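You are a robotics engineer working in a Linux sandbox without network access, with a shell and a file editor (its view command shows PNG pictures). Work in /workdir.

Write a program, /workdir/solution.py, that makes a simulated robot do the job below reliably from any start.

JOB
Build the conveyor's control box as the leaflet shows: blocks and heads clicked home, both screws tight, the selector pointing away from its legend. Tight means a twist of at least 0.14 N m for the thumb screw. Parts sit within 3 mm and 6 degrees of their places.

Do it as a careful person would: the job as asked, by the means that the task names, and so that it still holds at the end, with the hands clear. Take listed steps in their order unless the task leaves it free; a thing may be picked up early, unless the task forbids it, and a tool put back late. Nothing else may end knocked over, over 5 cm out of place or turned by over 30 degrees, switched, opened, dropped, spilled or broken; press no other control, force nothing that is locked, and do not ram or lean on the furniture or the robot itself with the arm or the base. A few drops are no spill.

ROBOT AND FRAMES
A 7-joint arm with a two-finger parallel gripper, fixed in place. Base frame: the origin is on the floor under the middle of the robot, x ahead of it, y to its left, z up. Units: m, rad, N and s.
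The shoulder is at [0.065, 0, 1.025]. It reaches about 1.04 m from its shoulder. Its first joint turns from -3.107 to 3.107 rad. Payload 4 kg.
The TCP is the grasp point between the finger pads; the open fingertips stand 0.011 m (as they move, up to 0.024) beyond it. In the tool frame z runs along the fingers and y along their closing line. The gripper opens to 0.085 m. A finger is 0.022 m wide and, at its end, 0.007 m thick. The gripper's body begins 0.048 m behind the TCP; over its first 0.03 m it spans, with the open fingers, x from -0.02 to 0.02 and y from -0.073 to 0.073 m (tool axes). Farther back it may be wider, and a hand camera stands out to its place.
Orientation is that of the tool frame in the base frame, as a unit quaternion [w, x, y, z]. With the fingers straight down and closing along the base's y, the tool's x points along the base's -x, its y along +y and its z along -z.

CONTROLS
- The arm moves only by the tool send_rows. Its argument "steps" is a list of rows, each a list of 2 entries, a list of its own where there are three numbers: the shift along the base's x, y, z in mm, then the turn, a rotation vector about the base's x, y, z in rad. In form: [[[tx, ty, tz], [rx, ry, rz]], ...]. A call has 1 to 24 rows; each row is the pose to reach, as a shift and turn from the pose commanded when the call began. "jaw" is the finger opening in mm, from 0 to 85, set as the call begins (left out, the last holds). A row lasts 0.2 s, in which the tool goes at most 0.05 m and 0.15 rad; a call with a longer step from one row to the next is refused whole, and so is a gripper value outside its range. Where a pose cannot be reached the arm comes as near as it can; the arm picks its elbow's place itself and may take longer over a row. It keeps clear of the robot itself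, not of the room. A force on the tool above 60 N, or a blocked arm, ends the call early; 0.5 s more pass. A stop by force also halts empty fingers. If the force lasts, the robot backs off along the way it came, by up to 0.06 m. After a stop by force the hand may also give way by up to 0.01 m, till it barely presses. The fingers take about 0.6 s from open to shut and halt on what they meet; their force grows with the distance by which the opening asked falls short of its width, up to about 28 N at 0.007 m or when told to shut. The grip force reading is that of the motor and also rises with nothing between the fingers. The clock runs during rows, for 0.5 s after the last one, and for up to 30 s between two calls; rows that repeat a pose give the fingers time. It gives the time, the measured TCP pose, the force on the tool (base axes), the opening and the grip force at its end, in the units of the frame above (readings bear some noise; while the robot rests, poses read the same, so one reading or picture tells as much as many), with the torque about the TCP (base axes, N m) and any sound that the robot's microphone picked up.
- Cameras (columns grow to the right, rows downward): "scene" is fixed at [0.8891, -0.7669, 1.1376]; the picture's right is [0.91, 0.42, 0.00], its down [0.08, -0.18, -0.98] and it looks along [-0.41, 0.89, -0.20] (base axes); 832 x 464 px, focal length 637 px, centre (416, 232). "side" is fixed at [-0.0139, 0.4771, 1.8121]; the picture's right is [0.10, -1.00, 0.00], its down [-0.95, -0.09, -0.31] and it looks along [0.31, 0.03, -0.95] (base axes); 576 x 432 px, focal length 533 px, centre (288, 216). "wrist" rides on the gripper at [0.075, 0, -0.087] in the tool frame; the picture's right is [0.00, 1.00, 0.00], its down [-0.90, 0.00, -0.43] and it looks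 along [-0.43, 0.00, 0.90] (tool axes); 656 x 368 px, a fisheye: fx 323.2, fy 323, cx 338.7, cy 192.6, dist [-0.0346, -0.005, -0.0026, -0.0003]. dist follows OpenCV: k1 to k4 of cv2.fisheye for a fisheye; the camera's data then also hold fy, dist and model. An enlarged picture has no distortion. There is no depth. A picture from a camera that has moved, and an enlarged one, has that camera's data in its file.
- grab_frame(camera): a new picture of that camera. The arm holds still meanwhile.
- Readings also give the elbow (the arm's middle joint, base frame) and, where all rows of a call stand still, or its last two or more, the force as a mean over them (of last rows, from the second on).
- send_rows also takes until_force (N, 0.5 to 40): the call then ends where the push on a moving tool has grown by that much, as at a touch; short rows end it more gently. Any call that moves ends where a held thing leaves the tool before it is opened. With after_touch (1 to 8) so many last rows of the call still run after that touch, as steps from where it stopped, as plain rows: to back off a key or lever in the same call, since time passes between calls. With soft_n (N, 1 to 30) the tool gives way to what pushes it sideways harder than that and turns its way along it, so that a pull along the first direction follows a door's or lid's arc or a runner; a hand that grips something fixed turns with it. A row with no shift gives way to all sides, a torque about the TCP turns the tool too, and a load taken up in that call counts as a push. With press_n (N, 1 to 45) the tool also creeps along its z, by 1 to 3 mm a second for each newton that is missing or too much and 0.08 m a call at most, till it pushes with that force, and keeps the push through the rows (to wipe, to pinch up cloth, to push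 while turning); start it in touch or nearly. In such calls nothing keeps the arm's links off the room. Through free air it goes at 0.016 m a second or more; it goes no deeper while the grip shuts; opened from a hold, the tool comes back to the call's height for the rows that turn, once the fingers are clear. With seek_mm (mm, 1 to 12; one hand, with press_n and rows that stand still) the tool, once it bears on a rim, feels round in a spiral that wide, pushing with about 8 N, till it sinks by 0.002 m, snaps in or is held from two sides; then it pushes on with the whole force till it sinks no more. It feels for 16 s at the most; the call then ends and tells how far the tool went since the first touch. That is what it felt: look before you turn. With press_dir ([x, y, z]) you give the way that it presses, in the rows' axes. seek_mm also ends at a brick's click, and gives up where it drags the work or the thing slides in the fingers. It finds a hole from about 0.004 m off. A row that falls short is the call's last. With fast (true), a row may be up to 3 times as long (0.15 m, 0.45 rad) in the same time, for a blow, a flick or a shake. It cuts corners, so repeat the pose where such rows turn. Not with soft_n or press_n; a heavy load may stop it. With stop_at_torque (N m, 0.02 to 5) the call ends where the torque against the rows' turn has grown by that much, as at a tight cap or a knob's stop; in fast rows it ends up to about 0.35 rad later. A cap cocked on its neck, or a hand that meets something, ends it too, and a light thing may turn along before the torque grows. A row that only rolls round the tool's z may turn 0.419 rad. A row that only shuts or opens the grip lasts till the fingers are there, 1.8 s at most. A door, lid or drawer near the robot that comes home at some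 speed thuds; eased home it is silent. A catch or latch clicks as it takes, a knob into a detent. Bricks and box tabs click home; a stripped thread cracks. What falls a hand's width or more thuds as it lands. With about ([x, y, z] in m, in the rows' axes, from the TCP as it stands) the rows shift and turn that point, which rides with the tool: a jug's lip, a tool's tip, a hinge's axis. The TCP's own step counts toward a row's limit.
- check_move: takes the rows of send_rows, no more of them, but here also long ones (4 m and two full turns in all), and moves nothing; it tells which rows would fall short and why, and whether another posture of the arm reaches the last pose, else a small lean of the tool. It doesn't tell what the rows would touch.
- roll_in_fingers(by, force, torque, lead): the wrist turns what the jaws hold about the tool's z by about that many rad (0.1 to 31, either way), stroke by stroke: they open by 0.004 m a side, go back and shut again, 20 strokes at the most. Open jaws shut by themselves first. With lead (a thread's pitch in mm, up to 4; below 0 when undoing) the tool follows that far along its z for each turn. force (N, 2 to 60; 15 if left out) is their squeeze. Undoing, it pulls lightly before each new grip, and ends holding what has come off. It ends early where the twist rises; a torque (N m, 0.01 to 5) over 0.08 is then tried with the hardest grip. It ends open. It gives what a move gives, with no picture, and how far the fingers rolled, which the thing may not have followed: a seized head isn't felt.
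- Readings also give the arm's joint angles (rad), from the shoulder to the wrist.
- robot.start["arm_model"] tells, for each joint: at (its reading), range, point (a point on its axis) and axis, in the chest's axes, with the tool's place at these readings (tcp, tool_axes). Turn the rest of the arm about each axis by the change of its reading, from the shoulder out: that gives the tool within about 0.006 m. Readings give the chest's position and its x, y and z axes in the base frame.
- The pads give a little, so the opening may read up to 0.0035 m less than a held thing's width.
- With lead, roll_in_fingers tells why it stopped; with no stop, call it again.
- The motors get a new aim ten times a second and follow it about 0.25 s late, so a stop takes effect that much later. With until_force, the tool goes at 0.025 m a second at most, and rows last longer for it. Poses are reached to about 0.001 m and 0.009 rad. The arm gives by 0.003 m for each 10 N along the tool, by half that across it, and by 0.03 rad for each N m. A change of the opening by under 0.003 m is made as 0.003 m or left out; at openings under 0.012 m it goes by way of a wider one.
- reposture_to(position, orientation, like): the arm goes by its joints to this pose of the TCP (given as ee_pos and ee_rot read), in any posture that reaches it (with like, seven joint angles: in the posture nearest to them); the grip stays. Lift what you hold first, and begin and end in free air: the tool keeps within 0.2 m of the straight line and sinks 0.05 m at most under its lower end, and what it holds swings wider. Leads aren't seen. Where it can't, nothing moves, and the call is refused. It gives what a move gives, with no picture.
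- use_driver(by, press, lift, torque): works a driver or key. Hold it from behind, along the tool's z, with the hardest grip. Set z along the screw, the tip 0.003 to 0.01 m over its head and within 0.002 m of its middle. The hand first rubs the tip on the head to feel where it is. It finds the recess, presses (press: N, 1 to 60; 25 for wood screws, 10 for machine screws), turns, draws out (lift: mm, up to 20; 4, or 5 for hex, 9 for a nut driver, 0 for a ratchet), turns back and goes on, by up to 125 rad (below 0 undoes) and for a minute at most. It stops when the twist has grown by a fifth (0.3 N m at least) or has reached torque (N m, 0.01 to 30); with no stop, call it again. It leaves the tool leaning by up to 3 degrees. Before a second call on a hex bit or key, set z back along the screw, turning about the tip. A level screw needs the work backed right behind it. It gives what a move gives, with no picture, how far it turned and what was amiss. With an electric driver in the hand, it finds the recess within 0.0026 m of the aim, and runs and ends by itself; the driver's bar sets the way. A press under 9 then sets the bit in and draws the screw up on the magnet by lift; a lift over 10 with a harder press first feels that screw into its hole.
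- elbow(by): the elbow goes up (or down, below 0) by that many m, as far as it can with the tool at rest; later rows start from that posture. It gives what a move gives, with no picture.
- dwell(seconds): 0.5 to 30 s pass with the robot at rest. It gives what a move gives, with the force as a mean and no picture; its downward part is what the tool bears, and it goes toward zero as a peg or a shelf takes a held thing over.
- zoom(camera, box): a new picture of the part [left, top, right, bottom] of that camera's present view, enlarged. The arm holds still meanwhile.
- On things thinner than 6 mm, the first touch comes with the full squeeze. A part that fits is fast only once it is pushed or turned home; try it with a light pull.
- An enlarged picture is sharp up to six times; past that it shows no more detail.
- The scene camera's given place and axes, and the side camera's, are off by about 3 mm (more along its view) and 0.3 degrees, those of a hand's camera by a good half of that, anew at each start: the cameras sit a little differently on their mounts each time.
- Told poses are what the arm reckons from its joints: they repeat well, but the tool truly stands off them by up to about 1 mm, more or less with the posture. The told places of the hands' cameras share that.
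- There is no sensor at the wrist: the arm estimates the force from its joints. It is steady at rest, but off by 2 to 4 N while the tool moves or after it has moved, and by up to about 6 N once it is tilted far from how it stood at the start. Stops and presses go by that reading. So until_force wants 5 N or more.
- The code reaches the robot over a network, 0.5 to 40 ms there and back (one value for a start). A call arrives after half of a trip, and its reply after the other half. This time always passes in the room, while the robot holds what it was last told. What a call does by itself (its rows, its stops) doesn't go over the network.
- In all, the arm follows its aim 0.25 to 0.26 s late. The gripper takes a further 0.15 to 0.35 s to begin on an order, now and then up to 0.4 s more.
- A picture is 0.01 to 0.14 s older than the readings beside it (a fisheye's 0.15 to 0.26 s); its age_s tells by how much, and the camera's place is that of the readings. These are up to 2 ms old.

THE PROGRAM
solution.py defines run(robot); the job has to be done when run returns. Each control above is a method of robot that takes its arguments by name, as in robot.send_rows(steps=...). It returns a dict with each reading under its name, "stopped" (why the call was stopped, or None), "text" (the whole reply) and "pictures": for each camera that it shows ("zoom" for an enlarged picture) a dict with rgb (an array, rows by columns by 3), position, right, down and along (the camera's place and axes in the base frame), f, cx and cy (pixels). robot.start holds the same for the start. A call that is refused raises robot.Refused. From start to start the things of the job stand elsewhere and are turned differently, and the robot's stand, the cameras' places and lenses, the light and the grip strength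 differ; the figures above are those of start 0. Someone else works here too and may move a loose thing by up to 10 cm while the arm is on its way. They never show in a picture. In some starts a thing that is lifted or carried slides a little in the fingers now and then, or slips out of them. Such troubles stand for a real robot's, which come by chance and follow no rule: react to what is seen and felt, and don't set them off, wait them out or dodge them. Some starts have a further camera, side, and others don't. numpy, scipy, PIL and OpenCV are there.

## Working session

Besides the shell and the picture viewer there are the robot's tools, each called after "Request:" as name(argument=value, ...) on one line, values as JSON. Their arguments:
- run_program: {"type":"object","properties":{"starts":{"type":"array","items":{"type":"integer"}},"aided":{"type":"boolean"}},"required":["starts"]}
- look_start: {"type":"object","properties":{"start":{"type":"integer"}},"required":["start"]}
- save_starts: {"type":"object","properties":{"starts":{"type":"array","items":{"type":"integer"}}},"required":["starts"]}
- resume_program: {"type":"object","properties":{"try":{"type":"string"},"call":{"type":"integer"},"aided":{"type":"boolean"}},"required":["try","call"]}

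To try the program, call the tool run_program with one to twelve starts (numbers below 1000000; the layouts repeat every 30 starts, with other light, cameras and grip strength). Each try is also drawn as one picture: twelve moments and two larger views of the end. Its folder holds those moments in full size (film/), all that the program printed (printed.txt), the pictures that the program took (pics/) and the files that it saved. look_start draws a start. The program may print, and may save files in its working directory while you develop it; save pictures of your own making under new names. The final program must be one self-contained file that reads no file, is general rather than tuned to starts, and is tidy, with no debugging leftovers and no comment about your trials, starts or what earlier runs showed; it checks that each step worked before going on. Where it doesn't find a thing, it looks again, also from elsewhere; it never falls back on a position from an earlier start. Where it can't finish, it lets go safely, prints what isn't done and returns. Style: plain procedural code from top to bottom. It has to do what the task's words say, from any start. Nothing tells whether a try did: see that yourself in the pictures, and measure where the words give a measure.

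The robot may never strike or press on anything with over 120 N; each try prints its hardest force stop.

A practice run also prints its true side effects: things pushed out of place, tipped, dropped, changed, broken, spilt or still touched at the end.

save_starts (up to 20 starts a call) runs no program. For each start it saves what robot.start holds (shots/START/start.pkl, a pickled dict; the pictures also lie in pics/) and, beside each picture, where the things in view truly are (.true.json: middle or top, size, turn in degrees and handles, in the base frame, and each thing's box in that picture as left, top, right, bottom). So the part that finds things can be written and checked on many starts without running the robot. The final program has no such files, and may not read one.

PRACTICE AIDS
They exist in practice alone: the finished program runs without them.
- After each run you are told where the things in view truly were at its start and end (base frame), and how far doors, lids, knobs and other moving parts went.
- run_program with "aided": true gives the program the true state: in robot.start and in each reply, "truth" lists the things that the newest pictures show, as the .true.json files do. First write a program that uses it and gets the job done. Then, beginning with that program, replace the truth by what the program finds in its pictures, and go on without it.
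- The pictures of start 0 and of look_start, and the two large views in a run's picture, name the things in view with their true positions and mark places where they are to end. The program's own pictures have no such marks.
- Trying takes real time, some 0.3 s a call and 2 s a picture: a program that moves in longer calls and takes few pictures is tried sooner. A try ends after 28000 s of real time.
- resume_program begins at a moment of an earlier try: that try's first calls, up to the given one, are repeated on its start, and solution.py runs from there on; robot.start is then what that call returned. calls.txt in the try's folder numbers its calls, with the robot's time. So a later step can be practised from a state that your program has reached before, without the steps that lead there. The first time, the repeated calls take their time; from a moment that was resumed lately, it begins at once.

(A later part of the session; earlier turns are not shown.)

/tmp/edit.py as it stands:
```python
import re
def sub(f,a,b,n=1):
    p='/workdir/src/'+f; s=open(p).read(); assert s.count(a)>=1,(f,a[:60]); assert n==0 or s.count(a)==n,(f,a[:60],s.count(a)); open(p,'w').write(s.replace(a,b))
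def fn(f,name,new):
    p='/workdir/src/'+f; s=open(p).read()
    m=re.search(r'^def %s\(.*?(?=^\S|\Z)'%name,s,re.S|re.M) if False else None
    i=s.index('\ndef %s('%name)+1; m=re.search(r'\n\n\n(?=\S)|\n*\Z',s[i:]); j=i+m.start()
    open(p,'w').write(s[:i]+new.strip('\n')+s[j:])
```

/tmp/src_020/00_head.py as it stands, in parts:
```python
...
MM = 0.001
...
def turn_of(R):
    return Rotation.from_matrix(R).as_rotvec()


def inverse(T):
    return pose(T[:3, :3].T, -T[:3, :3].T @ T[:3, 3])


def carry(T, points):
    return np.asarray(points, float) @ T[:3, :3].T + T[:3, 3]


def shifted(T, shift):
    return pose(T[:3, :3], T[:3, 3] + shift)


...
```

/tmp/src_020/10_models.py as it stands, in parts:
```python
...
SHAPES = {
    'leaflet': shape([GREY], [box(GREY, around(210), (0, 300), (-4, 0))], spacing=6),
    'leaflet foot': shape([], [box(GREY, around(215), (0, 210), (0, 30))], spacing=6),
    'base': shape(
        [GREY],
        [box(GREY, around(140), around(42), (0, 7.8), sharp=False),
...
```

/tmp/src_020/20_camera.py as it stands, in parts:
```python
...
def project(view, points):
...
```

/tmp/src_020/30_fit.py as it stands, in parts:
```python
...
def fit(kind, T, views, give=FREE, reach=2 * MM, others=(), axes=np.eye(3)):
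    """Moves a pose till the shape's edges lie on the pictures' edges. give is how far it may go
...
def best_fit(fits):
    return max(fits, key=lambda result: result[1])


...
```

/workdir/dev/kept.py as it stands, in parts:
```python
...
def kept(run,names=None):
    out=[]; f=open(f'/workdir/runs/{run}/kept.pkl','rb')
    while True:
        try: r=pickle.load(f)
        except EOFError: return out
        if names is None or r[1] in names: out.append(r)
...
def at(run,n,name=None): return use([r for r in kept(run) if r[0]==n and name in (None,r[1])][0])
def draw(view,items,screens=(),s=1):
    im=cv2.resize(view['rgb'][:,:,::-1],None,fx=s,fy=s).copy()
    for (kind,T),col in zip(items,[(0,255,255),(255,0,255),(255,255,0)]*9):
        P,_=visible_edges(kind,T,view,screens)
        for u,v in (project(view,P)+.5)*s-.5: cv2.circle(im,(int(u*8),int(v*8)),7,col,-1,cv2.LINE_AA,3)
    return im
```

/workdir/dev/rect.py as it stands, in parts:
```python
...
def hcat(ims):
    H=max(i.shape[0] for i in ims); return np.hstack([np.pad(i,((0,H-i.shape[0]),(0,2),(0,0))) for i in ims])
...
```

```bash
cd /workdir; cat src/70_work* src/80_run*; cat dev/kept.py dev/edit.py dev/hooks.py dev/build.py | head -170
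```

```text
# ---------------------------------------------------------------- picking and setting down

def set_jaw(opening):
    call('send_rows', steps=[STILL] * 2, jaw=min(opening / MM, 85))


def holding():
    held = state['held']
    return held and -4.5 * MM < gap() - held['width'] < 3 * MM + held.get('slack', 0)


def check_grip():
    if not holding():
        raise Mishap(f"the {state['held']['kind']} is not in the fingers")


def look_again(thing, views):
    """A thing's pose after a last look from where the hand stands; it must not have been moved."""
    kind, middle = thing['kind'], middle_of(thing)
    screens = screens_of([other for other in things_but(thing) if is_large(other['kind'])], middle)
    view = close_up(middle + CUBE * 0.8 * SHAPES[kind]['radius'])
    T, share = fit(kind, thing['T'], [view], LYING * (1, 1, 0.2, 0.2, 0.2, 1), 1.5 * MM, screens)
    note('before grip', (T - thing['T'])[:3, 3] * 1000, round(share, 2))  #dev
    if share < 0.45 * thing['share'] or (apart(T, thing['T']) > (2.5 * MM, 0.1)).any():
        raise Mishap(f'the {kind} has been moved')
    return fit(kind, thing['T'], views + [view], UPRIGHT if is_level(T) else FREE / 20, MM, screens)[0]


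def feel_for_table(T, G, opening):
    """Lets the fingertips down beside a thin plate till they touch; returns the plate's pose."""
    set_jaw(opening)
    reply = follow([shifted(G, -Z * depth * MM) for depth in range(1, 6)], until_force=5)
    tips = hand_bottom(tool(), gap())
    note('table touch', (tips - np.array([T[2, 3], state['z']])) * 1000, reply['ft_force'], bool(reply['stopped']))  #dev
    if not reply['stopped'] and tool()[2, 3] < G[2, 3] - 3.5 * MM:
        settle(shifted(G, -Z * 0.7 * MM))
    elif is_level(T) and abs(T[2, 3] - state['z']) < 2.5 * MM:
        return shifted(T, Z * np.clip(tips - T[2, 3], -2 * MM, MM))
    return T


def grip(thing, way, views):
    """Shuts the fingers on a thing with the planned grasp."""
    kind = thing['kind']
    travel(thing['T'] @ inverse(way['H']) @ pose(p=-Z * APPROACH), way['opening'])
    T = look_again(thing, views)
    G = T @ inverse(way['H'])
    settle(G @ pose(p=-Z * 0.03), MM)
    move(paced(straight(tool(), G), 0.01), until_force=10)
    settle(G)
    if kind.endswith('plate') and hand_bottom(G, way['width']) < state['z'] + 2 * MM:
        T = feel_for_table(T, G, max(way['width'] + 0.005, way['opening'] - 0.009))
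    set_jaw(0)
    H = inverse(tool()) @ T
    at = carry(H, way['at'])
    H = shifted(turned_about(H, turn(swing(H[:3, :3] @ way['line'], Y)), at), -Y * at[1])
    state['held'] = dict(way, kind=kind, H=H, clear=True)
    if kind != 'base':
        state['things'] = things_but(thing)
    note('gripped', round(gap() * 1000, 1), state['reading']['grasp_force'], state['reading']['ft_force'], (tool() - G)[:3, 3] * 1000)  #dev
    check_grip()


def lift(height):
    move(paced(straight(tool(), drawn_in(shifted(tool(), Z * height), 0.726)), 0.01))


def held_view(*points):
    """An enlarged picture of the held part and of some further points."""
    held = state['held']
    check_grip()
    corners = carry(tool() @ held['H'], SHAPES[held['kind']]['corners'] * 1.3)
    view = close_up(np.vstack((corners,) + points))
    keep('held', (view, held, state['base']))  #dev
    return view


def measure_held(view):
    """Sees whether the held part has slid down or tipped in the fingers, and how far."""
    held, hand = state['held'], view['tool']
    kind, T = held['kind'], hand @ held['H']
    down, results = unit(hand[:3, :3].T @ -Z * (1, 0, 1)), []
    axes = hand[:3, :3] @ np.stack([np.cross(Y, down), Y, down], 1)
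    pivot = carry(hand, Z * (tip_depth(held['width']) - 0.006))
    for drop, tip in product((0, 4, 8, 12), (0, -1, 1)):
        guess = turned_about(T, turn(hand[:3, 1] * tip * 0.004 / SHAPES[kind]['radius']), pivot)
        give = np.array([0.8 * MM if results else 0.04 * MM, 0.02 * MM, 0.01, 0.0005, 0.3, 0.0005])
        results.append(fit(kind, shifted(guess, axes[:, 2] * drop * MM), [view], give, 1.5 * MM, axes=axes))
        if results[0][1] > SURE:
            break
    seen, share = max(results, key=lambda result: result[1] + 0.06 * (result is results[0]))
    moved = length(carry(seen, SHAPES[kind]['corners']) - carry(T, SHAPES[kind]['corners'])).max()
    H = inverse(hand) @ seen  #dev
    note('in hand', (H - held['H'])[:3, 3] * 1000, np.degrees(turn_of(H[:3, :3] @ held['H'][:3, :3].T))[1].round(1), round(share, 2), round(results[0][1], 2), 'moved %.1f' % (moved * 1000))  #dev
    if share > 0.2 and moved > 1.5 * MM:
        # One picture tells little about depth, and only a push moves a part up in the fingers.
        middle = carry(seen, SHAPES[kind]['middle'])
        risen = (carry(T, SHAPES[kind]['middle']) - middle) @ axes[:, 2] - 1.2 * MM
        if risen > 0 and not held.get('pushed'):
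            sight = unit(middle - view['camera'][:3, 3])
            seen = shifted(seen, sight * risen / max(sight @ axes[:, 2], 0.5))
        held['H'] = inverse(hand) @ seen


def measure_base(view):
    """Brings the base's pose up to date from one picture."""
    base, held = state['base'], state['held']
    screens = [(SHAPES[held['kind']]['solids'], view['tool'] @ held['H'])] if held else []
    give = np.array([0.5 * MM, 0.5 * MM, 0.02 * MM, 0.0001, 0.0001, 0.007])
    fits = [fit('base', base['T'], [view], give, reach * MM, screens) for reach in (1.2, 4)]
    if best_fit(fits)[1] < 0.55:
        fits += [fit('base', base['T'] @ pose(p=(x * MM, y * MM, 0)), [view], give, 1.2 * MM, screens)
                 for x, y in product((-2, 0, 2), (-3, -1.5, 0, 1.5, 3))]
    T, share = best_fit(fits)
    note('base', (inverse(base['T']) @ T)[:2, 3] * 1000, np.degrees(turn_of(T[:3, :3] @ base['T'][:3, :3].T))[2].round(2), round(share, 2), len(fits))  #dev
    if share < 0.38:
        raise Mishap('the base has been moved')
    base['T'] = T


def let_go():
    """Takes the load off, opens the fingers and draws them back; returns the thing let go."""
    load = call('send_rows', steps=[STILL] * 2)['ft_force'][2]
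    if load > 4:
        follow([shifted(tool(), Z * (min(load, 30) - 2) * 0.33 * MM)], 1)
    thing = dict(kind=state['held']['kind'], T=tool() @ state['held']['H'], score=np.inf)
    set_jaw(gap() + 0.008)
    state['held'] = None
    follow(paced(straight(tool(), drawn_in(tool() @ pose(p=-Z * APPROACH), 0.726)), 0.012), 1)
    return thing


def fallen(thing):
    """A thing that was let go, where it is likely to have come to rest."""
    kind, T = thing['kind'], thing['T']
    if angle_between(T[:3, 2], Z) < 0.6:
        T = levelled(kind, T)
    below = cloud_of([other for other in state['things'] if is_large(other['kind'])])
    while bottom_of(kind, T) > state['z'] + MM and thing_room(kind, T, below) > 0:
        T = shifted(T, -Z * MM)
    return dict(thing, T=shifted(T, Z * max(0, state['z'] - bottom_of(kind, T))))


def lower(goal, start):
    """Goes down to a pose from a height above it, and a little farther, till something touches;
    returns how far above the pose that is."""
    settle(shifted(goal, Z * start))
    follow([shifted(goal, Z * height) for height in np.arange(start - 2 * MM, -5 * MM, -2 * MM)],
           until_force=6)
    note('touch', (tool() - goal)[:3, 3] * 1000, state['reading']['ft_force'])  #dev
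    check_grip()
    return tool()[2, 3] - goal[2, 3]


def set_down(place):
    """Sets the held part on the table."""
    held = state['held']
    travel(shifted(place @ inverse(held['H']), Z * 0.02))
    measure_held(held_view())
    G = place @ inverse(held['H'])
    G = shifted(G, Z * max(0, state['z'] - hand_bottom(G, held['width'])))
    lower(G, 6 * MM)
    state['things'].append(fallen(let_go()))


def put_aside():
    """Sets the held part down wherever there is room for it."""
    held, cloud = state['held'], cloud_of(state['things'])
    kind, T = held['kind'], tool() @ held['H']
    way = next(ways_by_table(kind, T, cloud, [held], 0.03), None)
    set_down(way['place'] if way else laid(kind, T[:3, :3], free_spots(kind, T, cloud)[0]))


def pulled(T, x, shift):
    """Where the base ends when its point at x is pulled: sideways it turns about a point beyond
    its middle."""
    lever = x + 0.084 ** 2 / x
    along, across = T[:3, :2].T @ shift
    return shifted(turned_about(T, turn(Z * across / lever), carry(T, X * (x - lever))), T[:3, 0] * along)


def bring_base_near():
    """Slides the base toward the robot, end by end, till the hand can stand upright over both posts."""
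    base, posts = state['base'], np.outer(POSTS, X) * MM
    for _ in range(5):
        if span_of(carry(base['T'], posts)).max() < 0.7:
            return
        views, cloud = inspect(base), cloud_of(things_but(base))
        T, whole = base['T'], cloud_of(state['things'])
        end = max(posts, key=lambda post: span_of(carry(T, post)))
        pull = outward(carry(T, end)) * (0.692 - span_of(carry(T, end)))
        options = [option for option in grasp_options('base', T) if option['at'] @ end > 0]
        for option, yaw in product(options, (0, -0.3, 0.3, -0.6, 0.6)):
            goal = pulled(T, option['at'][0], turn(Z * yaw) @ pull / np.cos(yaw))
            if (can_take(option, T, whole) and thing_room('base', goal, cloud) > 0
                    and can_put(option, goal, cloud, 0)):
                break
        else:
            break
        grip(base, option, views)
        move(paced(straight(tool(), goal @ inverse(state['held']['H'])), 0.004, 0.03), until_force=30)
        base['T'] = levelled('base', let_go()['T'])
        locate_base()
    raise Mishap('the base is out of reach')


# ---------------------------------------------------------------- mounting

HOVER = 0.012
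PITCH = 0.8 * MM
SCREW_TRAVEL = 5 * MM


def entry_of(kind):
    """How far above its seat a part first meets the box."""
    return dict(block=5, cover=50, screw=8, plate=4.3, head=13)[kind.split()[-1]] * MM


def snaps_home(kind):
    return kind.endswith(('block', 'head'))


def aim(seat):
    """Holds the part over its seat and measures both. Returns the tool pose that seats it, or
    None if the part has slid so that the hand no longer fits there."""
    held, base = state['held'], state['base']
    height = Z * (entry_of(held['kind']) + HOVER)
    if held['kind'] == 'cover':
        aside = base['T'][:3, 1] * -np.sign(base['T'][:3, 1] @ outward(base['T'][:3, 3])) * 0.08
        travel(drawn_in(shifted(base['T'] @ seat @ inverse(held['H']), height + aside)))
        measure_base(close_up(carry(base['T'], SHAPES['base']['corners'])))
    for _ in range(3):
        over = shifted(base['T'] @ seat @ inverse(held['H']), height)
        travel(over)
        view = held_view(carry(base['T'] @ seat, CUBE * (0.055, 0.05, 0)))
        measure_held(view)
        if held['kind'] != 'cover':
            measure_base(view)
        goal = base['T'] @ seat @ inverse(held['H'])
        if (apart(shifted(goal, height), over) < (3 * MM, 0.04)).all():
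            break
        release = shifted(base['T'] @ seat, Z * 4 * MM * (not snaps_home(held['kind'])))
        if not can_put(held, release, cloud_of(state['things']), 0.02):
            return None
    return goal


def push_home(goal):
    """Lowers the held part on its seat and presses it; returns whether it seems to be home."""
    kind, snaps = state['held']['kind'], state['snaps']

    def home():
        if snaps_home(kind):
            return state['snaps'] > snaps
        return tool()[2, 3] - goal[2, 3] < max(2.6 * MM, touch - 0.65 * entry_of(kind))
    touch = lower(goal, entry_of(kind) + 3 * MM)
    for seek in ({}, {'seek_mm': 2}):
        if not home():
            check_grip()
            state['held']['pushed'] = True
            reply = call('send_rows', steps=[STILL] * 8, press_dir=[0, 0, -1], press_n=24 if snaps_home(kind) else 8, **seek)
            note('pressed', seek, (tool() - goal)[:3, 3] * 1000, reply['ft_force'], state['snaps'] - snaps)  #dev
    return home()


def is_seated(thing, seat):
    """Whether a part that merely rests on its seat lies there."""
    T, turns = inverse(state['base']['T']) @ thing['T'], SHAPES[thing['kind']]['turns']
    note('seated?', desc(shifted(T, -seat)))  #dev
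    return (not snaps_home(thing['kind']) and (np.abs(T[:3, 3] - seat) < (2 * MM, 2 * MM, 1.8 * MM)).all()
            and angle_between(T[:3, 2], Z) < 0.002 / SHAPES[thing['kind']]['radius']
            and (not turns or angle_between(T[:3, 0], X) < 0.07))


def seen_at(kind, seat):
    """A part that should be on its seat, as one picture from where the hand stands shows it."""
    base = state['base']
    view = close_up(carry(base['T'], seat + CUBE * (0.055, 0.05, 0)))
    keep('seat', (view, kind, seat, base))  #dev
    measure_base(view)
    give = np.array([0.1 * MM, 0.1 * MM, 0.01, 0.02, 0.02, 0.1])
    T, share = max((fit(kind, base['T'] @ pose(p=seat + Z * up * MM), [view], give, 1.5 * MM,
                        [(SHAPES['base']['solids'], base['T'])]) for up in (0, 3, 6)),
                   key=lambda result: result[1])
    note('seen at', desc(shifted(inverse(base['T']) @ T, -seat)), round(share, 2))  #dev
    return dict(kind=kind, T=T, share=share, score=np.inf)


def mount(seat):
    """Puts the held part on its seat and lets go; returns whether it is known to be there."""
    kind = state['held']['kind']
    for _ in range(3):
        goal = aim(seat)
        if goal is None:
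            break
        if push_home(goal):
            thing = let_go()
            if snaps_home(kind):
                return True
            state['things'].append(thing)
            if kind != 'cover':
                thing.update(seen_at(kind, seat[:3, 3]))
                if thing['share'] > (0.52 if kind.endswith('plate') else FAIR) and is_seated(thing, seat[:3, 3]):
                    state['things'] = things_but(thing)
                    return True
            return False
        lift(entry_of(kind) + HOVER)
    put_aside()
    return False


def tighten(seat):
    """Turns a thumb screw down, stroke by stroke, till it takes the twist that is asked."""
    base, stroke = state['base'], 3.0
    lead = PITCH * stroke / (2 * np.pi)

    def at_head(roll):
        height = 17 * MM + tip_depth(0.018) - state['sunk']
        return tool_pose(carry(base['T'], seat) + Z * height, np.zeros(3), roll)

    def go_to_head(roll):
        travel(shifted(at_head(roll), Z * 0.035), 0.03)
        measure_base(close_up(carry(base['T'], seat + CUBE * (0.06, 0.05, 0))))
        settle(shifted(at_head(roll), Z * 0.02), MM)
        move(paced(straight(tool(), at_head(roll)), 0.01), until_force=10)
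    if state['sunk'] < SCREW_TRAVEL - 1.8 * lead:
        go_to_head(stroke / 2)
        while state['sunk'] < SCREW_TRAVEL - 1.8 * lead - 0.2 * MM:
            back = stroke / 2 - roll_of(tool())
            call('send_rows', steps=[[[0, 0, 0], [0, 0, s * back]] for s in np.linspace(0, 1, 11)], jaw=30)
            settle(at_head(stroke / 2), 0.7 * MM)
            rows = [[[0, 0, -s * lead / MM], [0, 0, -s * stroke]] for s in np.linspace(0, 1, 13)]
            call('send_rows', steps=rows, jaw=0, stop_at_torque=0.45)
            note('stroke', round(gap() * 1000, 1), (tool() - at_head(0))[:3, 3] * 1000, state['reading']['stopped'])  #dev
            if abs(gap() - 0.0185) > 3 * MM:
                raise Mishap('the screw is not in the fingers')
            state['sunk'] += lead
        set_jaw(0.03)
        lift(0.03)
    for _ in range(6):
        go_to_head(0)
        settle(at_head(0))
        reply = call('roll_in_fingers', by=9, lead=PITCH / MM, torque=0.18, force=28)
        note('rolled', [line for line in reply['text'].splitlines() if 'rolled' in line], reply['stopped'])  #dev
        set_jaw(0.03)
        lift(APPROACH)
        screw = seen_at('screw', seat - Z * SCREW_TRAVEL)
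        proud = (inverse(base['T']) @ screw['T'])[2, 3] - seat[2] + SCREW_TRAVEL
        if 'rose to the torque' in (reply['stopped'] or '') and proud < 2.5 * MM:
            return
    raise Mishap('the screw does not get tight')


# ---------------------------------------------------------------- the job

STEPS = ([(kind, (x, 0, 12.5)) for x, kind in POCKETS] + [('cover', (0, 0, 12.1))]
         + [('screw', (x, 0, 58)) for x in POSTS]
         + [(plate, (x, 0, 66)) for x, plate, _ in BOSSES]
         + [(head, (x, 0, 57)) for x, _, head in BOSSES])


def candidates(kind, alike):
    """The listed things of a kind, first those in the way at the box, then the surest, and if asked
    also those that look like it."""
    def suits(thing):
        return thing['kind'] == kind or alike and not (
            is_large(kind) or is_large(thing['kind']) or 'share' in thing
            or set(SHAPES[kind]['colours']).isdisjoint(SHAPES[thing['kind']]['colours']))

    def rank(thing):
        room = thing_room('base', state['base']['T'], cloud_of([thing]))
        return thing['kind'] != kind, room, -thing['score']
    return sorted(filter(suits, state['things']), key=rank)


def is_missing(kind):
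    listed = [thing for thing in candidates(kind, False) if not thing.get('doubtful')]
    return len(listed) < state['left'][kind]


def find(kind, seat):
    """A part of this kind, looked at closely, and its pictures. One that is missing is looked for
    first, since it may be in the way."""
    for where in ('list', 'table', 'box', 'last'):
        if where in ('table', 'last'):
            locate_base()
            survey(state['base'])
        elif where == 'box' and GREY in SHAPES[kind]['colours'] and not is_large(kind):
            look_on_box(kind, seat)
        for thing in candidates(kind, where != 'list'):
            if where == 'list' and is_missing(kind):
                break
            try:
                views = inspect(thing)
            except Mishap as mishap:
                note('find:', mishap)  #dev
                continue
            if thing['kind'] == kind and (where == 'last' or not is_missing(kind)):
                return thing, views
    raise Mishap(f'no {kind} is to be seen')


def fetch_and_mount(kind, seat):
    """Brings a part to its seat, setting it down on the way if it needs another grasp."""
    bring_base_near()
    for _ in range(6):
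        thing, views = find(kind, seat)
        if is_seated(thing, seat):
            state['things'] = things_but(thing)
            return
        way = plan(kind, thing['T'], seat, cloud_of(things_but(thing)))
        way = way or awkward_grasp(thing)
        note('plan', round(way['cost'], 2), 'width %.0f/%.0f' % (way['width'] * 1000, way['opening'] * 1000), 'lean', length(lean_of(thing['T'] @ inverse(way['H']))).round(2), 'roll', roll_of(thing['T'] @ inverse(way['H'])).round(2), 'place' in way and desc(way['place']))  #dev
        grip(thing, way, views)
        lift(0.02)
        if 'place' in way:
            set_down(way['place'])
        elif 'seat' not in way:
            put_aside()
        elif mount(way['seat']):
            return
    raise Mishap(f'the {kind} does not go on its seat')


def free_hand():
    """Sets down what the hand still holds, lists what it has lost, and takes the hand up."""
    if holding() and state['held']['kind'] != 'base':
        try:
            put_aside()
        except Mishap:
            if holding():
                follow(paced(straight(tool(), shifted(tool(), -Z * 0.2)), 0.005), until_force=6)
    if state['held']:
        thing = let_go()
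        if thing['kind'] != 'base':
            state['things'].append(fallen(thing))
    if gap() < 0.027:
        set_jaw(0.03)
    rise(0.2)


def persist(step, *arguments):
    """Does a step, again after each mishap; returns whether it got done. A part that was heard
    to snap home is done with, whatever came after."""
    snaps = state['snaps']
    for attempt in range(8):
        state['vary'] = 0.5 * min(attempt, 2)
        try:
            if state['snaps'] > snaps:
                if state['held']:
                    let_go()
                return True
            if attempt:
                free_hand()
            if attempt and state['calibrated']:
                locate_base()
            if attempt in (3, 5) and state['calibrated']:
                survey(state['base'])
            step(*arguments)
            return True
        except (Mishap, ValueError) as mishap:
            print(f'Trying again: {mishap}')
            note('MISHAP', mishap)  #dev
            if isinstance(mishap, ValueError): import traceback; note(traceback.format_exc())  #dev
    return False


def get_ready():
    if RESUME: return  #dev
    pictures = [view_of(state['robot'].start['pictures'][name]) for name in ('scene', 'wrist')]
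    state['table'] = state['table'] or find_table(pictures)
    survey()
    calibrate()


def take_step(kind, seat):
    """Mounts one part and makes it one with the base; returns whether that worked."""
    checkpoint(len(state.get('mounted', [])), kind)  #dev
    if not persist(fetch_and_mount, kind, seat):
        return False
    if kind == 'screw':
        state['sunk'] = 0
        if not persist(tighten, seat):
            return False
        seat = seat - Z * SCREW_TRAVEL
    add_to_base(kind, seat)
    state['left'][kind] -= 1
    return kind != 'cover' or persist(locate_base)


def run(robot):
    lens = view_of(robot.start['pictures']['wrist'])
    state.update(robot=robot, reading=robot.start, aim=None, snaps=0, held=None, lens=lens,
                 z=0.74, table=None, base={}, things=[], calibrated=False, mount_error=np.eye(4),
                 left={kind: SHAPES[kind]['count'] for kind, _ in STEPS})
    state['mount'] = inverse(tool()) @ lens['told']
    steps = list(STEPS)
    if RESUME: steps = steps[resumed():]  #dev
    if persist(get_ready):
        while steps and take_step(steps[0][0], np.array(steps[0][1]) * MM):
            del steps[0]
    checkpoint(len(STEPS) - len(steps), 'end')  #dev
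    state['calibrated'] = False
    persist(free_hand)
    print('Not done: ' + ', '.join(kind for kind, _ in steps) if steps else 'The box is built.')
exec(open('/workdir/dev/rect.py').read())
import pickle,time
def note(*a): print(*a)
def keep(*a): pass
BARE=SHAPES['base']
def fat(x):
    if isinstance(x,dict): return {k:(cv2.imdecode(v,1) if k=='rgb' else fat(v)) for k,v in x.items()}
    if isinstance(x,list): return [fat(v) for v in x]
    return x
def kept(run,names=None):
    out=[]; f=open(f'/workdir/runs/{run}/kept.pkl','rb')
    while True:
        try: r=pickle.load(f)
        except EOFError: return out
        if names is None or r[1] in names: out.append(r)
_shapes={}
def use(r):
    state.update({k:v for k,v in r[3].items() if v is not None}); m=r[3].get('mounted') or []
    if len(m) not in _shapes:
        SHAPES['base']=BARE
        for kind,shift in m: add_to_base(kind,shift)
        _shapes[len(m)]=SHAPES['base']
    SHAPES['base']=_shapes[len(m)]
    return fat(r[2])
def at(run,n,name=None): return use([r for r in kept(run) if r[0]==n and name in (None,r[1])][0])
def draw(view,items,screens=(),s=1):
    im=cv2.resize(view['rgb'][:,:,::-1],None,fx=s,fy=s).copy()
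    for (kind,T),col in zip(items,[(0,255,255),(255,0,255),(255,255,0)]*9):
        P,_=visible_edges(kind,T,view,screens)
        for u,v in (project(view,P)+.5)*s-.5: cv2.circle(im,(int(u*8),int(v*8)),7,col,-1,cv2.LINE_AA,3)
    return im
import re
def sub(f,a,b,n=1):
    p='/workdir/src/'+f+'.py'*(not f.endswith('.py')); s=open(p).read(); assert s.count(a)>=1,(f,a[:60]); assert n==0 or s.count(a)==n,(f,a[:60],s.count(a)); open(p,'w').write(s.replace(a,b))
def fn(f,name,new):
    p='/workdir/src/'+f+'.py'*(not f.endswith('.py')); s=open(p).read()
    m=re.search(r'^def %s\(.*?(?=^\S|\Z)'%name,s,re.S|re.M) if False else None
    i=s.index('\ndef %s('%name)+1; m=re.search(r'\n\n\n(?=\S)|\n*\Z',s[i:]); j=i+m.start()
    open(p,'w').write(s[:i]+new.strip('\n')+s[j:])


# ---- development hooks
import pickle, time, base64, zlib
np.set_printoptions(precision=2, suppress=True, linewidth=200)
LOG = open('log.txt', 'w'); CALLS = open('trace.txt', 'w'); T0 = time.time(); COUNT = [0, 0]; KEPT = []; RESUME = None
def desc(T): return '%s yaw %.1f tilt %.1f' % ((T[:3, 3] * 1000).round(1), np.degrees(np.arctan2(T[1, 0], T[0, 0])), np.degrees(angle_between(Z, T[:3, 2])))
def note(*a):
    print(COUNT[0], *a, file=LOG, flush=True)
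    pass
def trace(control, arguments, reply):
    COUNT[0] += 1
    heard = [l for l in reply['text'].splitlines() if l.startswith('heard')]
    print(COUNT[0], control, len(arguments.get('steps', '')), {k: v for k, v in arguments.items() if k != 'steps'}, reply.get('ee_pos'), reply.get('ft_force'), reply.get('finger_gap'), reply.get('joint angles'), heard, reply['stopped'], file=CALLS, flush=True)
    if [h for h in heard if h != 'heard: snap'] or reply['stopped'] and 'as much as' not in reply['stopped']: note('   >', heard, (reply['stopped'] or '')[:90])
def slim(x):
    if isinstance(x, dict):
        return {k: (cv2.imencode('.jpg', v, [1, 95])[1] if k == 'rgb' else slim(v)) for k, v in x.items() if k not in ('smooth', 'chart')}
    if isinstance(x, (list, tuple)): return [slim(v) for v in x]
    return x
def keep(name, data):
    extra = {k: state.get(k) for k in ('z', 'table', 'left', 'mounted', 'mat colour', 'mount_error')}
    with open('kept.pkl', 'ab') as f: pickle.dump((COUNT[0], name, slim(data), extra), f)
_add = add_to_base
def add_to_base(kind, shift):
    state['mounted'] = state.get('mounted', []) + [(kind, shift)]; _add(kind, shift)
def checkpoint(number, kind):
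    note('==== step', number, kind, 'real %.0f s cpu %.0f s clock %s' % (time.time() - T0, time.process_time(), state['reading'].get('clock')))
    s = {k: v for k, v in state.items() if k not in ('robot', 'reading', 'lens', 'charts')}
    with open('checkpoints.pkl', 'ab') as f: pickle.dump((number, COUNT[0], s), f)
def resumed():
    if RESUME is None: return None
    number, COUNT[0], s = pickle.loads(zlib.decompress(base64.b64decode(RESUME)))
    state.update(s); state['mounted'] = []
    for kind, shift in s.get('mounted', []): add_to_base(kind, shift)
    state['lens'] = view_of(state['robot'].grab_frame(camera='wrist')['pictures']['wrist']); COUNT[0] += 1
    return number
"""build.py            -> solution.py with dev hooks
   build.py final      -> without
   build.py RUN STEP   -> with hooks, resuming from that step's checkpoint (prints the call number)"""
import sys,glob,pickle,base64,zlib
src=''.join(open(f).read() for f in sorted(glob.glob('/workdir/src/*.py')))
if sys.argv[1:]==['final']:
    src=''.join(l for l in src.splitlines(True) if not l.rstrip().endswith('#dev'))
else:
    src+=open('/workdir/dev/hooks.py').read()
    if len(sys.argv)==3:
        f=open(f'/workdir/runs/{sys.argv[1]}/checkpoints.pkl','rb')
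        while True:
            c=pickle.load(f)
            if c[0]==int(sys.argv[2]): break
        src+='RESUME = %r\n'%base64.b64encode(zlib.compress(pickle.dumps(c))).decode(); print('call',c[1])
open('/workdir/solution.py','w').write(src); compile(src,'solution.py','exec')
```

```bash
cd /workdir; cat /tmp/c9.py; echo ------; cat /tmp/c11.py; echo ------; cat /tmp/c12.py; echo -----; cat /tmp/c2.py; echo ----; cat dev/rect.py; ls runs
```

```text
exec(open('/workdir/dev/kept.py').read())
import glob
def note(*a): pass
GL=np.stack(np.meshgrid(np.arange(113,130,2),(-4,0,4),[28]),-1).reshape(-1,3)*MM
def ends(T,views):
    out=[]
    for F in (T,flipped(T)):
        vals=[]
        for v in views:
            P=carry(F,GL); eye=v['camera'][:3,3]; px=project(v,P)
            ok=in_picture(v,px)&~hidden(SHAPES['cover']['solids'][1:],F,eye,P,2*MM)&~hidden(hand_solids(v['gap']),v['tool'],eye,P,2*MM)
            if ok.any(): vals+=list((sample(cv2.blur(v['rgb'],(3,3)),px[None,ok])[0]+8.)/(state['mat colour']+8))
        vals=np.array(vals).reshape(-1,3); red=np.log(vals[:,0]/vals[:,1]); g=(red>0.17)&(vals[:,1]<0.55); out.append((int(2*g.sum()-len(g)),'%.2f/%.2f'%(np.median(red),np.median(vals[:,1])) if len(g) else '-'))
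    return [x for o in sorted(out)[::-1] for x in o]
for run in sorted(glob.glob('/workdir/runs/020_*')+glob.glob('/workdir/runs/019_*')):
    run=run.split('/')[-1]
    for r in [r for r in kept(run,['inspect']) if r[2][1]['kind']=='cover'][:9]:
        views,thing,others=use(r)
        T,s=best_fit([fit('cover',T,views,FREE*(1,1,1,.1,.1,1),3*MM) for T in variants(thing)[:5]])
        print(run[1:3],run[9:],r[0],round(s,2),'z%.0f'%(T[2,3]*1000),*ends(T,views))
------
exec(open('/workdir/dev/kept.py').read())
import glob,re
def note(*a): pass
out=[]
for run in sys.argv[2:]:
    log=open(f'/workdir/runs/{run}/log.txt').read().splitlines()
    for r in kept(run,['held']):
        n=r[0]; i=[k for k,l in enumerate(log) if l.startswith(f'{n} in hand')][0]
        if not any('gripped' in l for l in [l for l in log[:i] if 'gripped' in l or 'in hand' in l][-1:]): continue
        view,held,base=use(r); kind=held['kind']; hand=view['tool']; T=hand@held['H']
        give=np.array([3*MM,0.3*MM,3*MM,0.0005,0.3,0.3 if kind=='selector head' else 0.0005])
        fits=[fit(kind,shifted(T,hand[:3,:3]@(x*MM,0,z*MM)),[view],give,1*MM,axes=hand[:3,:3]) for x in (-2,0,2) for z in (-2,0,2,5,8)]
        rows=[]
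        for F,s in fits:
            H=inverse(hand)@F; m=SHAPES[kind]['middle']
            rows.append(np.r_[(carry(H,m)-carry(held['H'],m))*1000,np.degrees(turn_of(H[:3,:3]@held['H'][:3,:3].T))[1:],s])
        j=i
        while j<len(log) and not re.search('====|gripped|MISHAP',log[j]): j+=1
        out.append((run,n,kind,held['width'],np.array(rows),log[i:j]))
pickle.dump(out,open(sys.argv[1],'wb'))
------
import pickle,numpy as np,re
np.set_printoptions(precision=1,suppress=True,linewidth=200)
out=pickle.load(open('/tmp/h1.pkl','rb'))+pickle.load(open('/tmp/h2.pkl','rb'))
import collections
by=collections.defaultdict(list)
for run,n,kind,w,rows,log in out:
    b=rows[rows[:,5].argmax()]; by[kind.replace('green ','').replace('red ','').replace('white ','').replace('yellow ','')].append(b)
for k,v in by.items():
    v=np.array(v); print(k,len(v),'median',np.median(v,0).round(2).tolist(),'mad',(1.48*np.median(abs(v-np.median(v,0)),0)).round(2).tolist())
for run,n,kind,w,rows,log in out:
    b=rows[rows[:,5].argmax()]
    if kind.endswith('head') and any('touch' in l for l in log):
        pr=[re.search(r'\[\s*(\S+)\s+(\S+)\s+(\S+)\s*\]',l).group(3)+('!' if l.endswith(' 1') else '') for l in log if 'pressed' in l or ' touch' in l]
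        print(run[9:],n,kind[:3],b[:5],'%.2f'%b[5],'| used',re.sub(r'\s+',' ',log[0].split('hand')[1].split('moved')[0]),'|',*pr)
-----
exec(open('/workdir/dev/kept.py').read())
run=sys.argv[1]; ims=[]
for n in map(int,sys.argv[2:]):
    views,thing,others=at(run,n,'inspect')
    state['things']=others+[thing]; state['base']=others[0]
    res=identify(thing,views); print(desc(res['T']),res['T'][2,:3],res['share'])
    ims.append(np.hstack([draw(v,[(res['kind'],res['T'])]) for v in views]))
cv2.imwrite('/tmp/a.png',np.vstack(ims))
----
import json,sys
def loadsrc():
    import glob
    return ''.join(open(f).read() for f in sorted(glob.glob('/workdir/src/*.py')))
exec(loadsrc())
np.set_printoptions(precision=3,suppress=True,linewidth=200)
state['z']=0.74
def loadview(run,n,kind='zoom'):
    c=json.load(open(f'/workdir/runs/{run}/pics/{n:03d}_{kind}.json')); c['rgb']=cv2.imread(f'/workdir/runs/{run}/pics/{n:03d}_{kind}.png')[:,:,::-1].copy()
    return view_of(c)
def rect(view,o,ex,ey,xr,yr,s=4,grid=10,gamma=1.0):
    xs=np.arange(xr[0],xr[1],1/s); ys=np.arange(yr[1],yr[0],-1/s)
    P=np.array(o)+xs[None,:,None]*MM*np.array(ex)+ys[:,None,None]*MM*np.array(ey)
    im=sample(view['rgb'],project(view,P))[:,:,::-1]
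    im=(255*(im/255.)**gamma).astype(np.uint8).copy()
    ov=im.copy()
    for x in range(int(np.ceil(xr[0]/grid))*grid,int(xr[1]),grid):
        u=int((x-xr[0])*s); cv2.line(ov,(u,0),(u,im.shape[0]),(0,255,255),1)
    for y in range(int(np.ceil(yr[0]/grid))*grid,int(yr[1]),grid):
        v=int((yr[1]-y)*s); cv2.line(ov,(0,v),(im.shape[1],v),(0,255,255),1)
    im=cv2.addWeighted(im,0.75,ov,0.25,0)
    for x in range(int(np.ceil(xr[0]/grid))*grid,int(xr[1]),grid*2): cv2.putText(im,str(x),(int((x-xr[0])*s),10),0,0.35,(0,255,255),1)
    for y in range(int(np.ceil(yr[0]/grid))*grid,int(yr[1]),grid): cv2.putText(im,str(y),(0,int((yr[1]-y)*s)),0,0.35,(0,255,255),1)
    return im
def hcat(ims):
    H=max(i.shape[0] for i in ims); return np.hstack([np.pad(i,((0,H-i.shape[0]),(0,2),(0,0))) for i in ims])
def vcat(ims):
    W=max(i.shape[1] for i in ims); return np.vstack([np.pad(i,((0,2),(0,W-i.shape[1]),(0,0))) for i in ims])
NOM=pose(np.array([[0,1,0],[-0.9026,0,-0.4305],[-0.4305,0,0.9026]]).T,[0.075,0,-0.088])
def hview(run,n,err=np.eye(4),g=0.085,kind='zoom'):
    v=loadview(run,n,kind); v.update(camera=v['told']@err,tool=v['told']@inverse(NOM),gap=g); return v
def overlay(view,items,s=1,crop=None,col=(0,255,255)):
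    im=cv2.resize(view['rgb'][:,:,::-1],None,fx=s,fy=s,interpolation=cv2.INTER_CUBIC).copy(); U=[]
    for kind,T in items:
        P,_=visible_edges(kind,T,view,())
        if not len(P): continue
        uv=(project(view,P)+0.5)*s-0.5; U.append(uv)
        for u,v in uv: cv2.circle(im,(int(round(u*8)),int(round(v*8))),6,col,-1,cv2.LINE_AA,3)
    if crop and U:
        U=np.vstack(U); lo=np.maximum(U.min(0)-crop,0).astype(int); hi=(U.max(0)+crop).astype(int); im=im[lo[1]:hi[1],lo[0]:hi[0]]
    return im
def Ttab(x,y,yaw,z=0.74): return pose(turn(Z*np.radians(yaw)),[x,y,z])
def desc(T): return '%s yaw %.2f tilt %.1f'%((T[:3,3]*1000).round(2),np.degrees(np.arctan2(T[1,0],T[0,0])),np.degrees(angle_between(Z,T[:3,2])))
003_start0
004_start0
005_start0
006_start0
007_start1
007_start18
007_start23
007_start26
007_start3
007_start9
008_start0
009_start0
010_start0
011_start0
012_start0
013_start0
014_start0
015_start0
016_start0
017_start1
018_start0
018_start18
018_start23
018_start25
018_start26
018_start3
018_start4
018_start9
019_start10
019_start14
019_start16
019_start18
019_start19
019_start2
019_start25
019_start26
019_start28
019_start33
019_start5
019_start7
020_start11
020_start12
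020_start13
020_start14
020_start15
020_start16
020_start17
020_start20
020_start21
020_start49
020_start6
020_start8
021_start21
021_start49
```

```bash
cd /workdir; ls shots | head -3; python3 -c "
import json,glob
f=sorted(glob.glob('shots/*/pics/*scene.true.json'))[0]
d=json.load(open(f)); print(type(d)); L=d if isinstance(d,list) else d[list(d)[0]]
for t in L[:40]:
    if any(k in str(t) for k in ('base','selector','plate')): print(str(t)[:330])
" | head -6; grep -h "pressed {'seek" runs/020_*/log.txt | wc -l
```

```text
0
1
10
<class 'dict'>
16
  File "<string>", line 5, in <module>
    for t in L[:40]:
             ~^^^^^
TypeError: 'float' object is not subscriptable
```

```bash
cd /workdir; python3 -c "
import json,glob
f=sorted(glob.glob('shots/*/pics/*scene.true.json'))[0]
d=json.load(open(f)); print(list(d))
for k,v in d.items():
    if isinstance(v,list): print(k,len(v)); [print('  ',str(t)[:300]) for t in v if any(k in str(t) for k in ('base','selector','white'))]
"; grep -c "pressed {'seek" runs/020_*/log.txt | tr '\n' ' '
```

```text
['time_s', 'things']
things 16
   {'name': 'control box base', 'centre': [0.239, 0.456, 0.771], 'size': [0.28, 0.084, 0.062], 'yaw': 41.0, 'tilt': 0, 'foot_top_z': [0.74, 0.802], 'box': [314, 249, 444, 289]}
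   {'name': 'white legend plate', 'centre': [0.193, 0.83, 0.742], 'size': [0.04, 0.047, 0.004], 'yaw': 47.0, 'tilt': 0, 'foot_top_z': [0.74, 0.744], 'box': [418, 240, 437, 246]}
   {'name': 'selector head', 'centre': [0.481, 0.095, 0.761], 'size': [0.033, 0.033, 0.042], 'yaw': -77.0, 'tilt': 0, 'foot_top_z': [0.74, 0.782], 'box': [397, 327, 418, 355]}
runs/020_start11/log.txt:1 runs/020_start12/log.txt:2 runs/020_start13/log.txt:2 runs/020_start14/log.txt:1 runs/020_start15/log.txt:6 runs/020_start16/log.txt:2 runs/020_start17/log.txt:0 runs/020_start20/log.txt:1 runs/020_start21/log.txt:0 runs/020_start49/log.txt:0 runs/020_start6/log.txt:1 runs/020_start8/log.txt:0 
```

```bash
cd /workdir; python3 /tmp/c12.py | sed 's/  */ /g' | cut -c1-150 | head -64
```

```text
block 65 median [-2.19, -0.15, 3.28, 1.24, -0.0, 0.72] mad [1.5, 0.14, 1.65, 0.92, 0.0, 0.05]
lamp block 12 median [-1.94, -0.07, 2.85, 1.38, -0.0, 0.65] mad [1.27, 0.07, 1.29, 0.77, 0.0, 0.07]
terminal block 13 median [-1.33, -0.07, 2.51, 0.78, -0.0, 0.73] mad [1.88, 0.23, 1.38, 1.0, 0.0, 0.11]
cover 21 median [-0.05, -0.08, -0.28, 0.09, -0.0, 0.57] mad [0.73, 0.37, 0.49, 0.5, 0.0, 0.07]
screw 24 median [0.7, -0.04, -0.56, -0.12, 0.0, 0.69] mad [1.34, 0.14, 1.34, 0.64, 0.0, 0.2]
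plate 48 median [-0.05, -0.04, -0.21, -0.18, 0.0, 0.73] mad [1.01, 0.51, 0.71, 0.49, 0.0, 0.08]
button head 13 median [-0.23, -0.33, 0.34, -0.42, -0.0, 0.78] mad [0.7, 0.43, 0.72, 0.31, 0.0, 0.08]
selector head 11 median [0.31, 0.07, -0.19, -0.32, 0.01, 0.73] mad [1.18, 0.32, 0.4, 0.66, 1.74, 0.03]
mushroom head 14 median [0.14, -0.13, -0.28, 0.33, -0.0, 0.79] mad [0.44, 0.36, 0.85, 0.31, 0.0, 0.09]
11 504 but [ 0.9 -0.4 -0.5 0.6 -0. ] 0.61 | used [ 0.12 -0. 0.39] 0.5 0.51 0.51 | 6.75 -0.05!
11 527 sel [ 1.5 -0.3 -0.5 -0.3 1.2] 0.73 | used [ 0.8 -0. 2.04] 2.2 0.58 0.58 | 5.67 -1.73!
11 553 mus [ 0.4 -0.4 -0.5 0.5 0. ] 0.65 | used [ 3.31 -0. -2.75] 2.5 0.53 0.46 | 13.05 1.95!
12 515 but [-0.8 -0.4 2.5 -1.6 -0. ] 0.59 | used [ 0.77 -0. 1.58] 3.3 0.48 0.48 | 6.9 -0.9!
12 541 sel [ 2.3 0.2 0. -0.2 4.3] 0.75 | used [0.67 0. 3.61] 0.6 0.54 0.42 | 6.45 0.75 1.05 4.35 0.95 1.05 3.05 -2.55!
12 583 mus [ 1.9 -0.2 -2.1 0.2 -0. ] 0.54 | used [ 0.03 -0. 1.39] 0.0 0.41 0.41 | 7.96 1.06!
13 656 but [ 0. -0.6 0.5 -2. -0. ] 0.80 | used [-3.74 -0. 2.71] -5.1 0.54 0.54 | -2.25
13 678 but [ 0.4 0.3 0.3 -0.5 0. ] 0.83 | used [-0.18 0. 0.75] -0.8 0.71 0.71 | 8.38 0.48!
13 700 sel [-0. -0.3 -0.2 -0.4 0. ] 0.75 | used [-0.18 -0. -0.29] -0.5 0.63 0.63 | 5.68 0.28!
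13 723 mus [ 0.1 0. 0.1 0.3 -0. ] 0.84 | used [0.11 0. 0.24] 0.3 0.84 0.84 | 10.01 0.71!
14 576 but [-0.4 0.3 -0.3 -0.8 -0. ] 0.73 | used [ 0.21 0. -0.11] 0.9 0.62 0.62 | 5.71 0.11!
14 600 sel [ 0.3 -0.1 -0.7 -0.8 1.5] 0.72 | used [ 0.15 -0. 0.06] 0.4 0.68 0.68 | 9.48 -0.22!
14 626 mus [0. 0.1 0.1 0.6 0. ] 0.79 | used [0.23 0. 0.1 ] 0.6 0.76 0.76 | 6.79 0.09!
15 552 but [ 1.2 -0.5 -0.1 -0.3 0. ] 0.78 | used [-2.13 -0. 3.14] -2.6 0.6 0.5 | 9.58 6.58 4.68 7.68 7.48 5.68 8.96 8.66 5.56 -2.32
15 599 but [ 0.5 -0.5 -0.7 -0.4 0. ] 0.71 | used [-0. -0. -0.1] -0.0 0.49 0.49 | 5.45 0.35!
15 627 sel [ 1.4 0.1 -0.1 0.7 -0.5] 0.77 | used [ 0.75 -0. 2.64] 2.5 0.66 0.66 | 3.73 -2.77!
15 652 mus [ 2.3 -0.1 -2.1 -0.2 0. ] 0.51 | used [-0.15 -0. 1.65] -0.4 0.42 0.42 | 10.02 2.62 3.12 7.05 0.85!
16 731 but [-1.2 -0.3 1.4 -0.1 -0. ] 0.55 | used [ 0.21 -0. -0.18] 0.9 0.47 0.47 | 11.25 0.25!
16 753 sel [ 1.5 -0.2 0.1 0.1 -2. ] 0.72 | used [ 1.27 -0. 2.77] 3.5 0.61 0.61 | 6.74 -2.86!
16 822 mus [ 0.5 -0.4 2.4 0.7 -0. ] 0.67 | used [-0.01 -0. 3.12] -0.0 0.44 0.44 | 9.91 4.11 4.11 9.21 3.91 4.41 10.44 1.44!
17 520 but [-0.5 0.2 0.3 -0.4 0. ] 0.81 | used [ 0.08 0. -0.04] 0.4 0.72 0.72 | 7.78 0.18!
17 546 sel [-0.1 -0.4 -0.4 -0.7 1.3] 0.72 | used [-0.25 -0. -0.77] -0.7 0.59 0.59 | 7.67 0.17!
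17 569 mus [-0.1 -0.2 0.7 0.2 -0. ] 0.81 | used [ 0.03 -0. 0.52] 0.1 0.77 0.77 | 9.74 0.74!
20 569 but [-0.1 0.1 1.4 -0.8 -0. ] 0.83 | used [-0.16 0. 1.19] -0.7 0.79 0.79 | 7.51 1.61!
20 593 sel [-0.5 0.3 -0.8 -1.2 -1.8] 0.66 | used [-0.59 0. -1.82] -1.6 0.57 0.57 | 9.63 1.93!
20 614 mus [-0.1 0.3 -0.2 0.3 0. ] 0.83 | used [ 0.04 0. -0.43] 0.1 0.64 0.64 | 7.63 0.13!
49 651 but [-0.5 0.2 0.3 -0.3 -0. ] 0.78 | used [0.21 0. 0.04] 0.9 0.7 0.7 | 8.77 0.97!
49 671 sel [-1.9 0.1 0.4 -0.2 -0.2] 0.75 | used [ 0.11 -0. -1.7 ] 0.3 0.54 0.54 | 11.07 2.07!
49 694 mus [-0.5 0.3 -0.3 0.6 -0. ] 0.79 | used [ 0.25 0. -1.13] 0.7 0.66 0.66 | 9.38 0.18!
6 664 but [-0.7 0. 0.8 -0.6 -0. ] 0.82 | used [ 0.06 0. -0.03] 0.3 0.8 0.8 | 6.79 1.09!
6 684 sel [ 0.7 0.2 -1.6 -0.9 0.7] 0.76 | used [ 0. 0. -0.28] 0.0 0.68 0.68 | 6.73 -0.17!
6 704 mus [-0.4 -0.1 0.4 0.2 -0. ] 0.87 | used [ 0.19 -0. -0.14] 0.5 0.81 0.81 | 7.81 4.61 5.01 9.51 0.91!
8 578 but [-0.2 -0.4 0.6 -0.4 0. ] 0.70 | used [ 0.04 -0. 0.33] 0.2 0.52 0.52 | 6.62 0.72!
8 601 sel [ 0. 0.4 0.4 0.2 -0.7] 0.70 | used [0.06 0. 0.27] 0.2 0.6 0.6 | 8.51 1.21!
8 623 mus [ 0.8 -0.4 -0.8 -0.1 -0. ] 0.65 | used [-7.23 -0. 0.88] -13.0 0.52 0.45 | -3.68
8 726 mus [ 0.5 0.2 -1. 4. -0. ] 0.74 | used [-1.46 0. 1.38] 5.4 0.73 0.73 | 0.44
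8 749 mus [ 0.2 0.2 0.1 -0.5 0. ] 0.86 | used [-0.04 0. -0.72] -1.3 0.68 0.68 | 0.44
8 820 mus [ 0. -0.3 -0.9 0.3 -0. ] 0.80 | used [ 0.07 -0. -0.94] 0.2 0.71 0.71 | 8.76 -0.54!
```

```bash
cd /workdir; cat > /tmp/d1.py <<'E'
exec(open('/workdir/dev/kept.py').read())
ims=[]
for run,n in (('12',583),('15',652),('12',515),('16',822)):
    view,held,base=at('020_start'+run,n,'held'); kind=held['kind']; hand=view['tool']; T=hand@held['H']
    give=np.array([3*MM,1*MM,3*MM,0.05,0.3,0.0005])
    fits=[fit(kind,shifted(T,hand[:3,:3]@(x*MM,y*MM,z*MM)),[view],give,1*MM,axes=hand[:3,:3]) for x in (-2,0,2) for y in (-1,0,1) for z in (-2,0,2,5)]
    F,s=best_fit(fits); H=inverse(hand)@F; m=SHAPES[kind]['middle']
    print(run,n,(carry(H,m)-carry(held['H'],m))*1000,np.degrees(turn_of(H[:3,:3]@held['H'][:3,:3].T)),round(s,2))
    im=draw(view,[(kind,F)]); u,v=np.int32(project(view,carry(F,m))); 
    im=draw(view,[(kind,F)],s=1.5); u,v=int(u*1.5),int(v*1.5)
    ims.append(im[max(0,v-190):v+190,max(0,u-170):u+170])
cv2.imwrite('/tmp/a.png',hcat(ims))
E
OPENBLAS_NUM_THREADS=1 python3 /tmp/d1.py
```

```text
12 583 [ 1.055 -1.13  -0.373] [ 0.279  0.459 -0.003] 0.82
15 652 [ 1.313 -1.027 -0.278] [-0.553  0.351 -0.001] 0.82
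12 515 [ 0.913 -1.037  0.299] [-0.    -0.506 -0.003] 0.83
16 822 [ 0.296 -0.777  2.953] [-0.272  0.817 -0.003] 0.84
```

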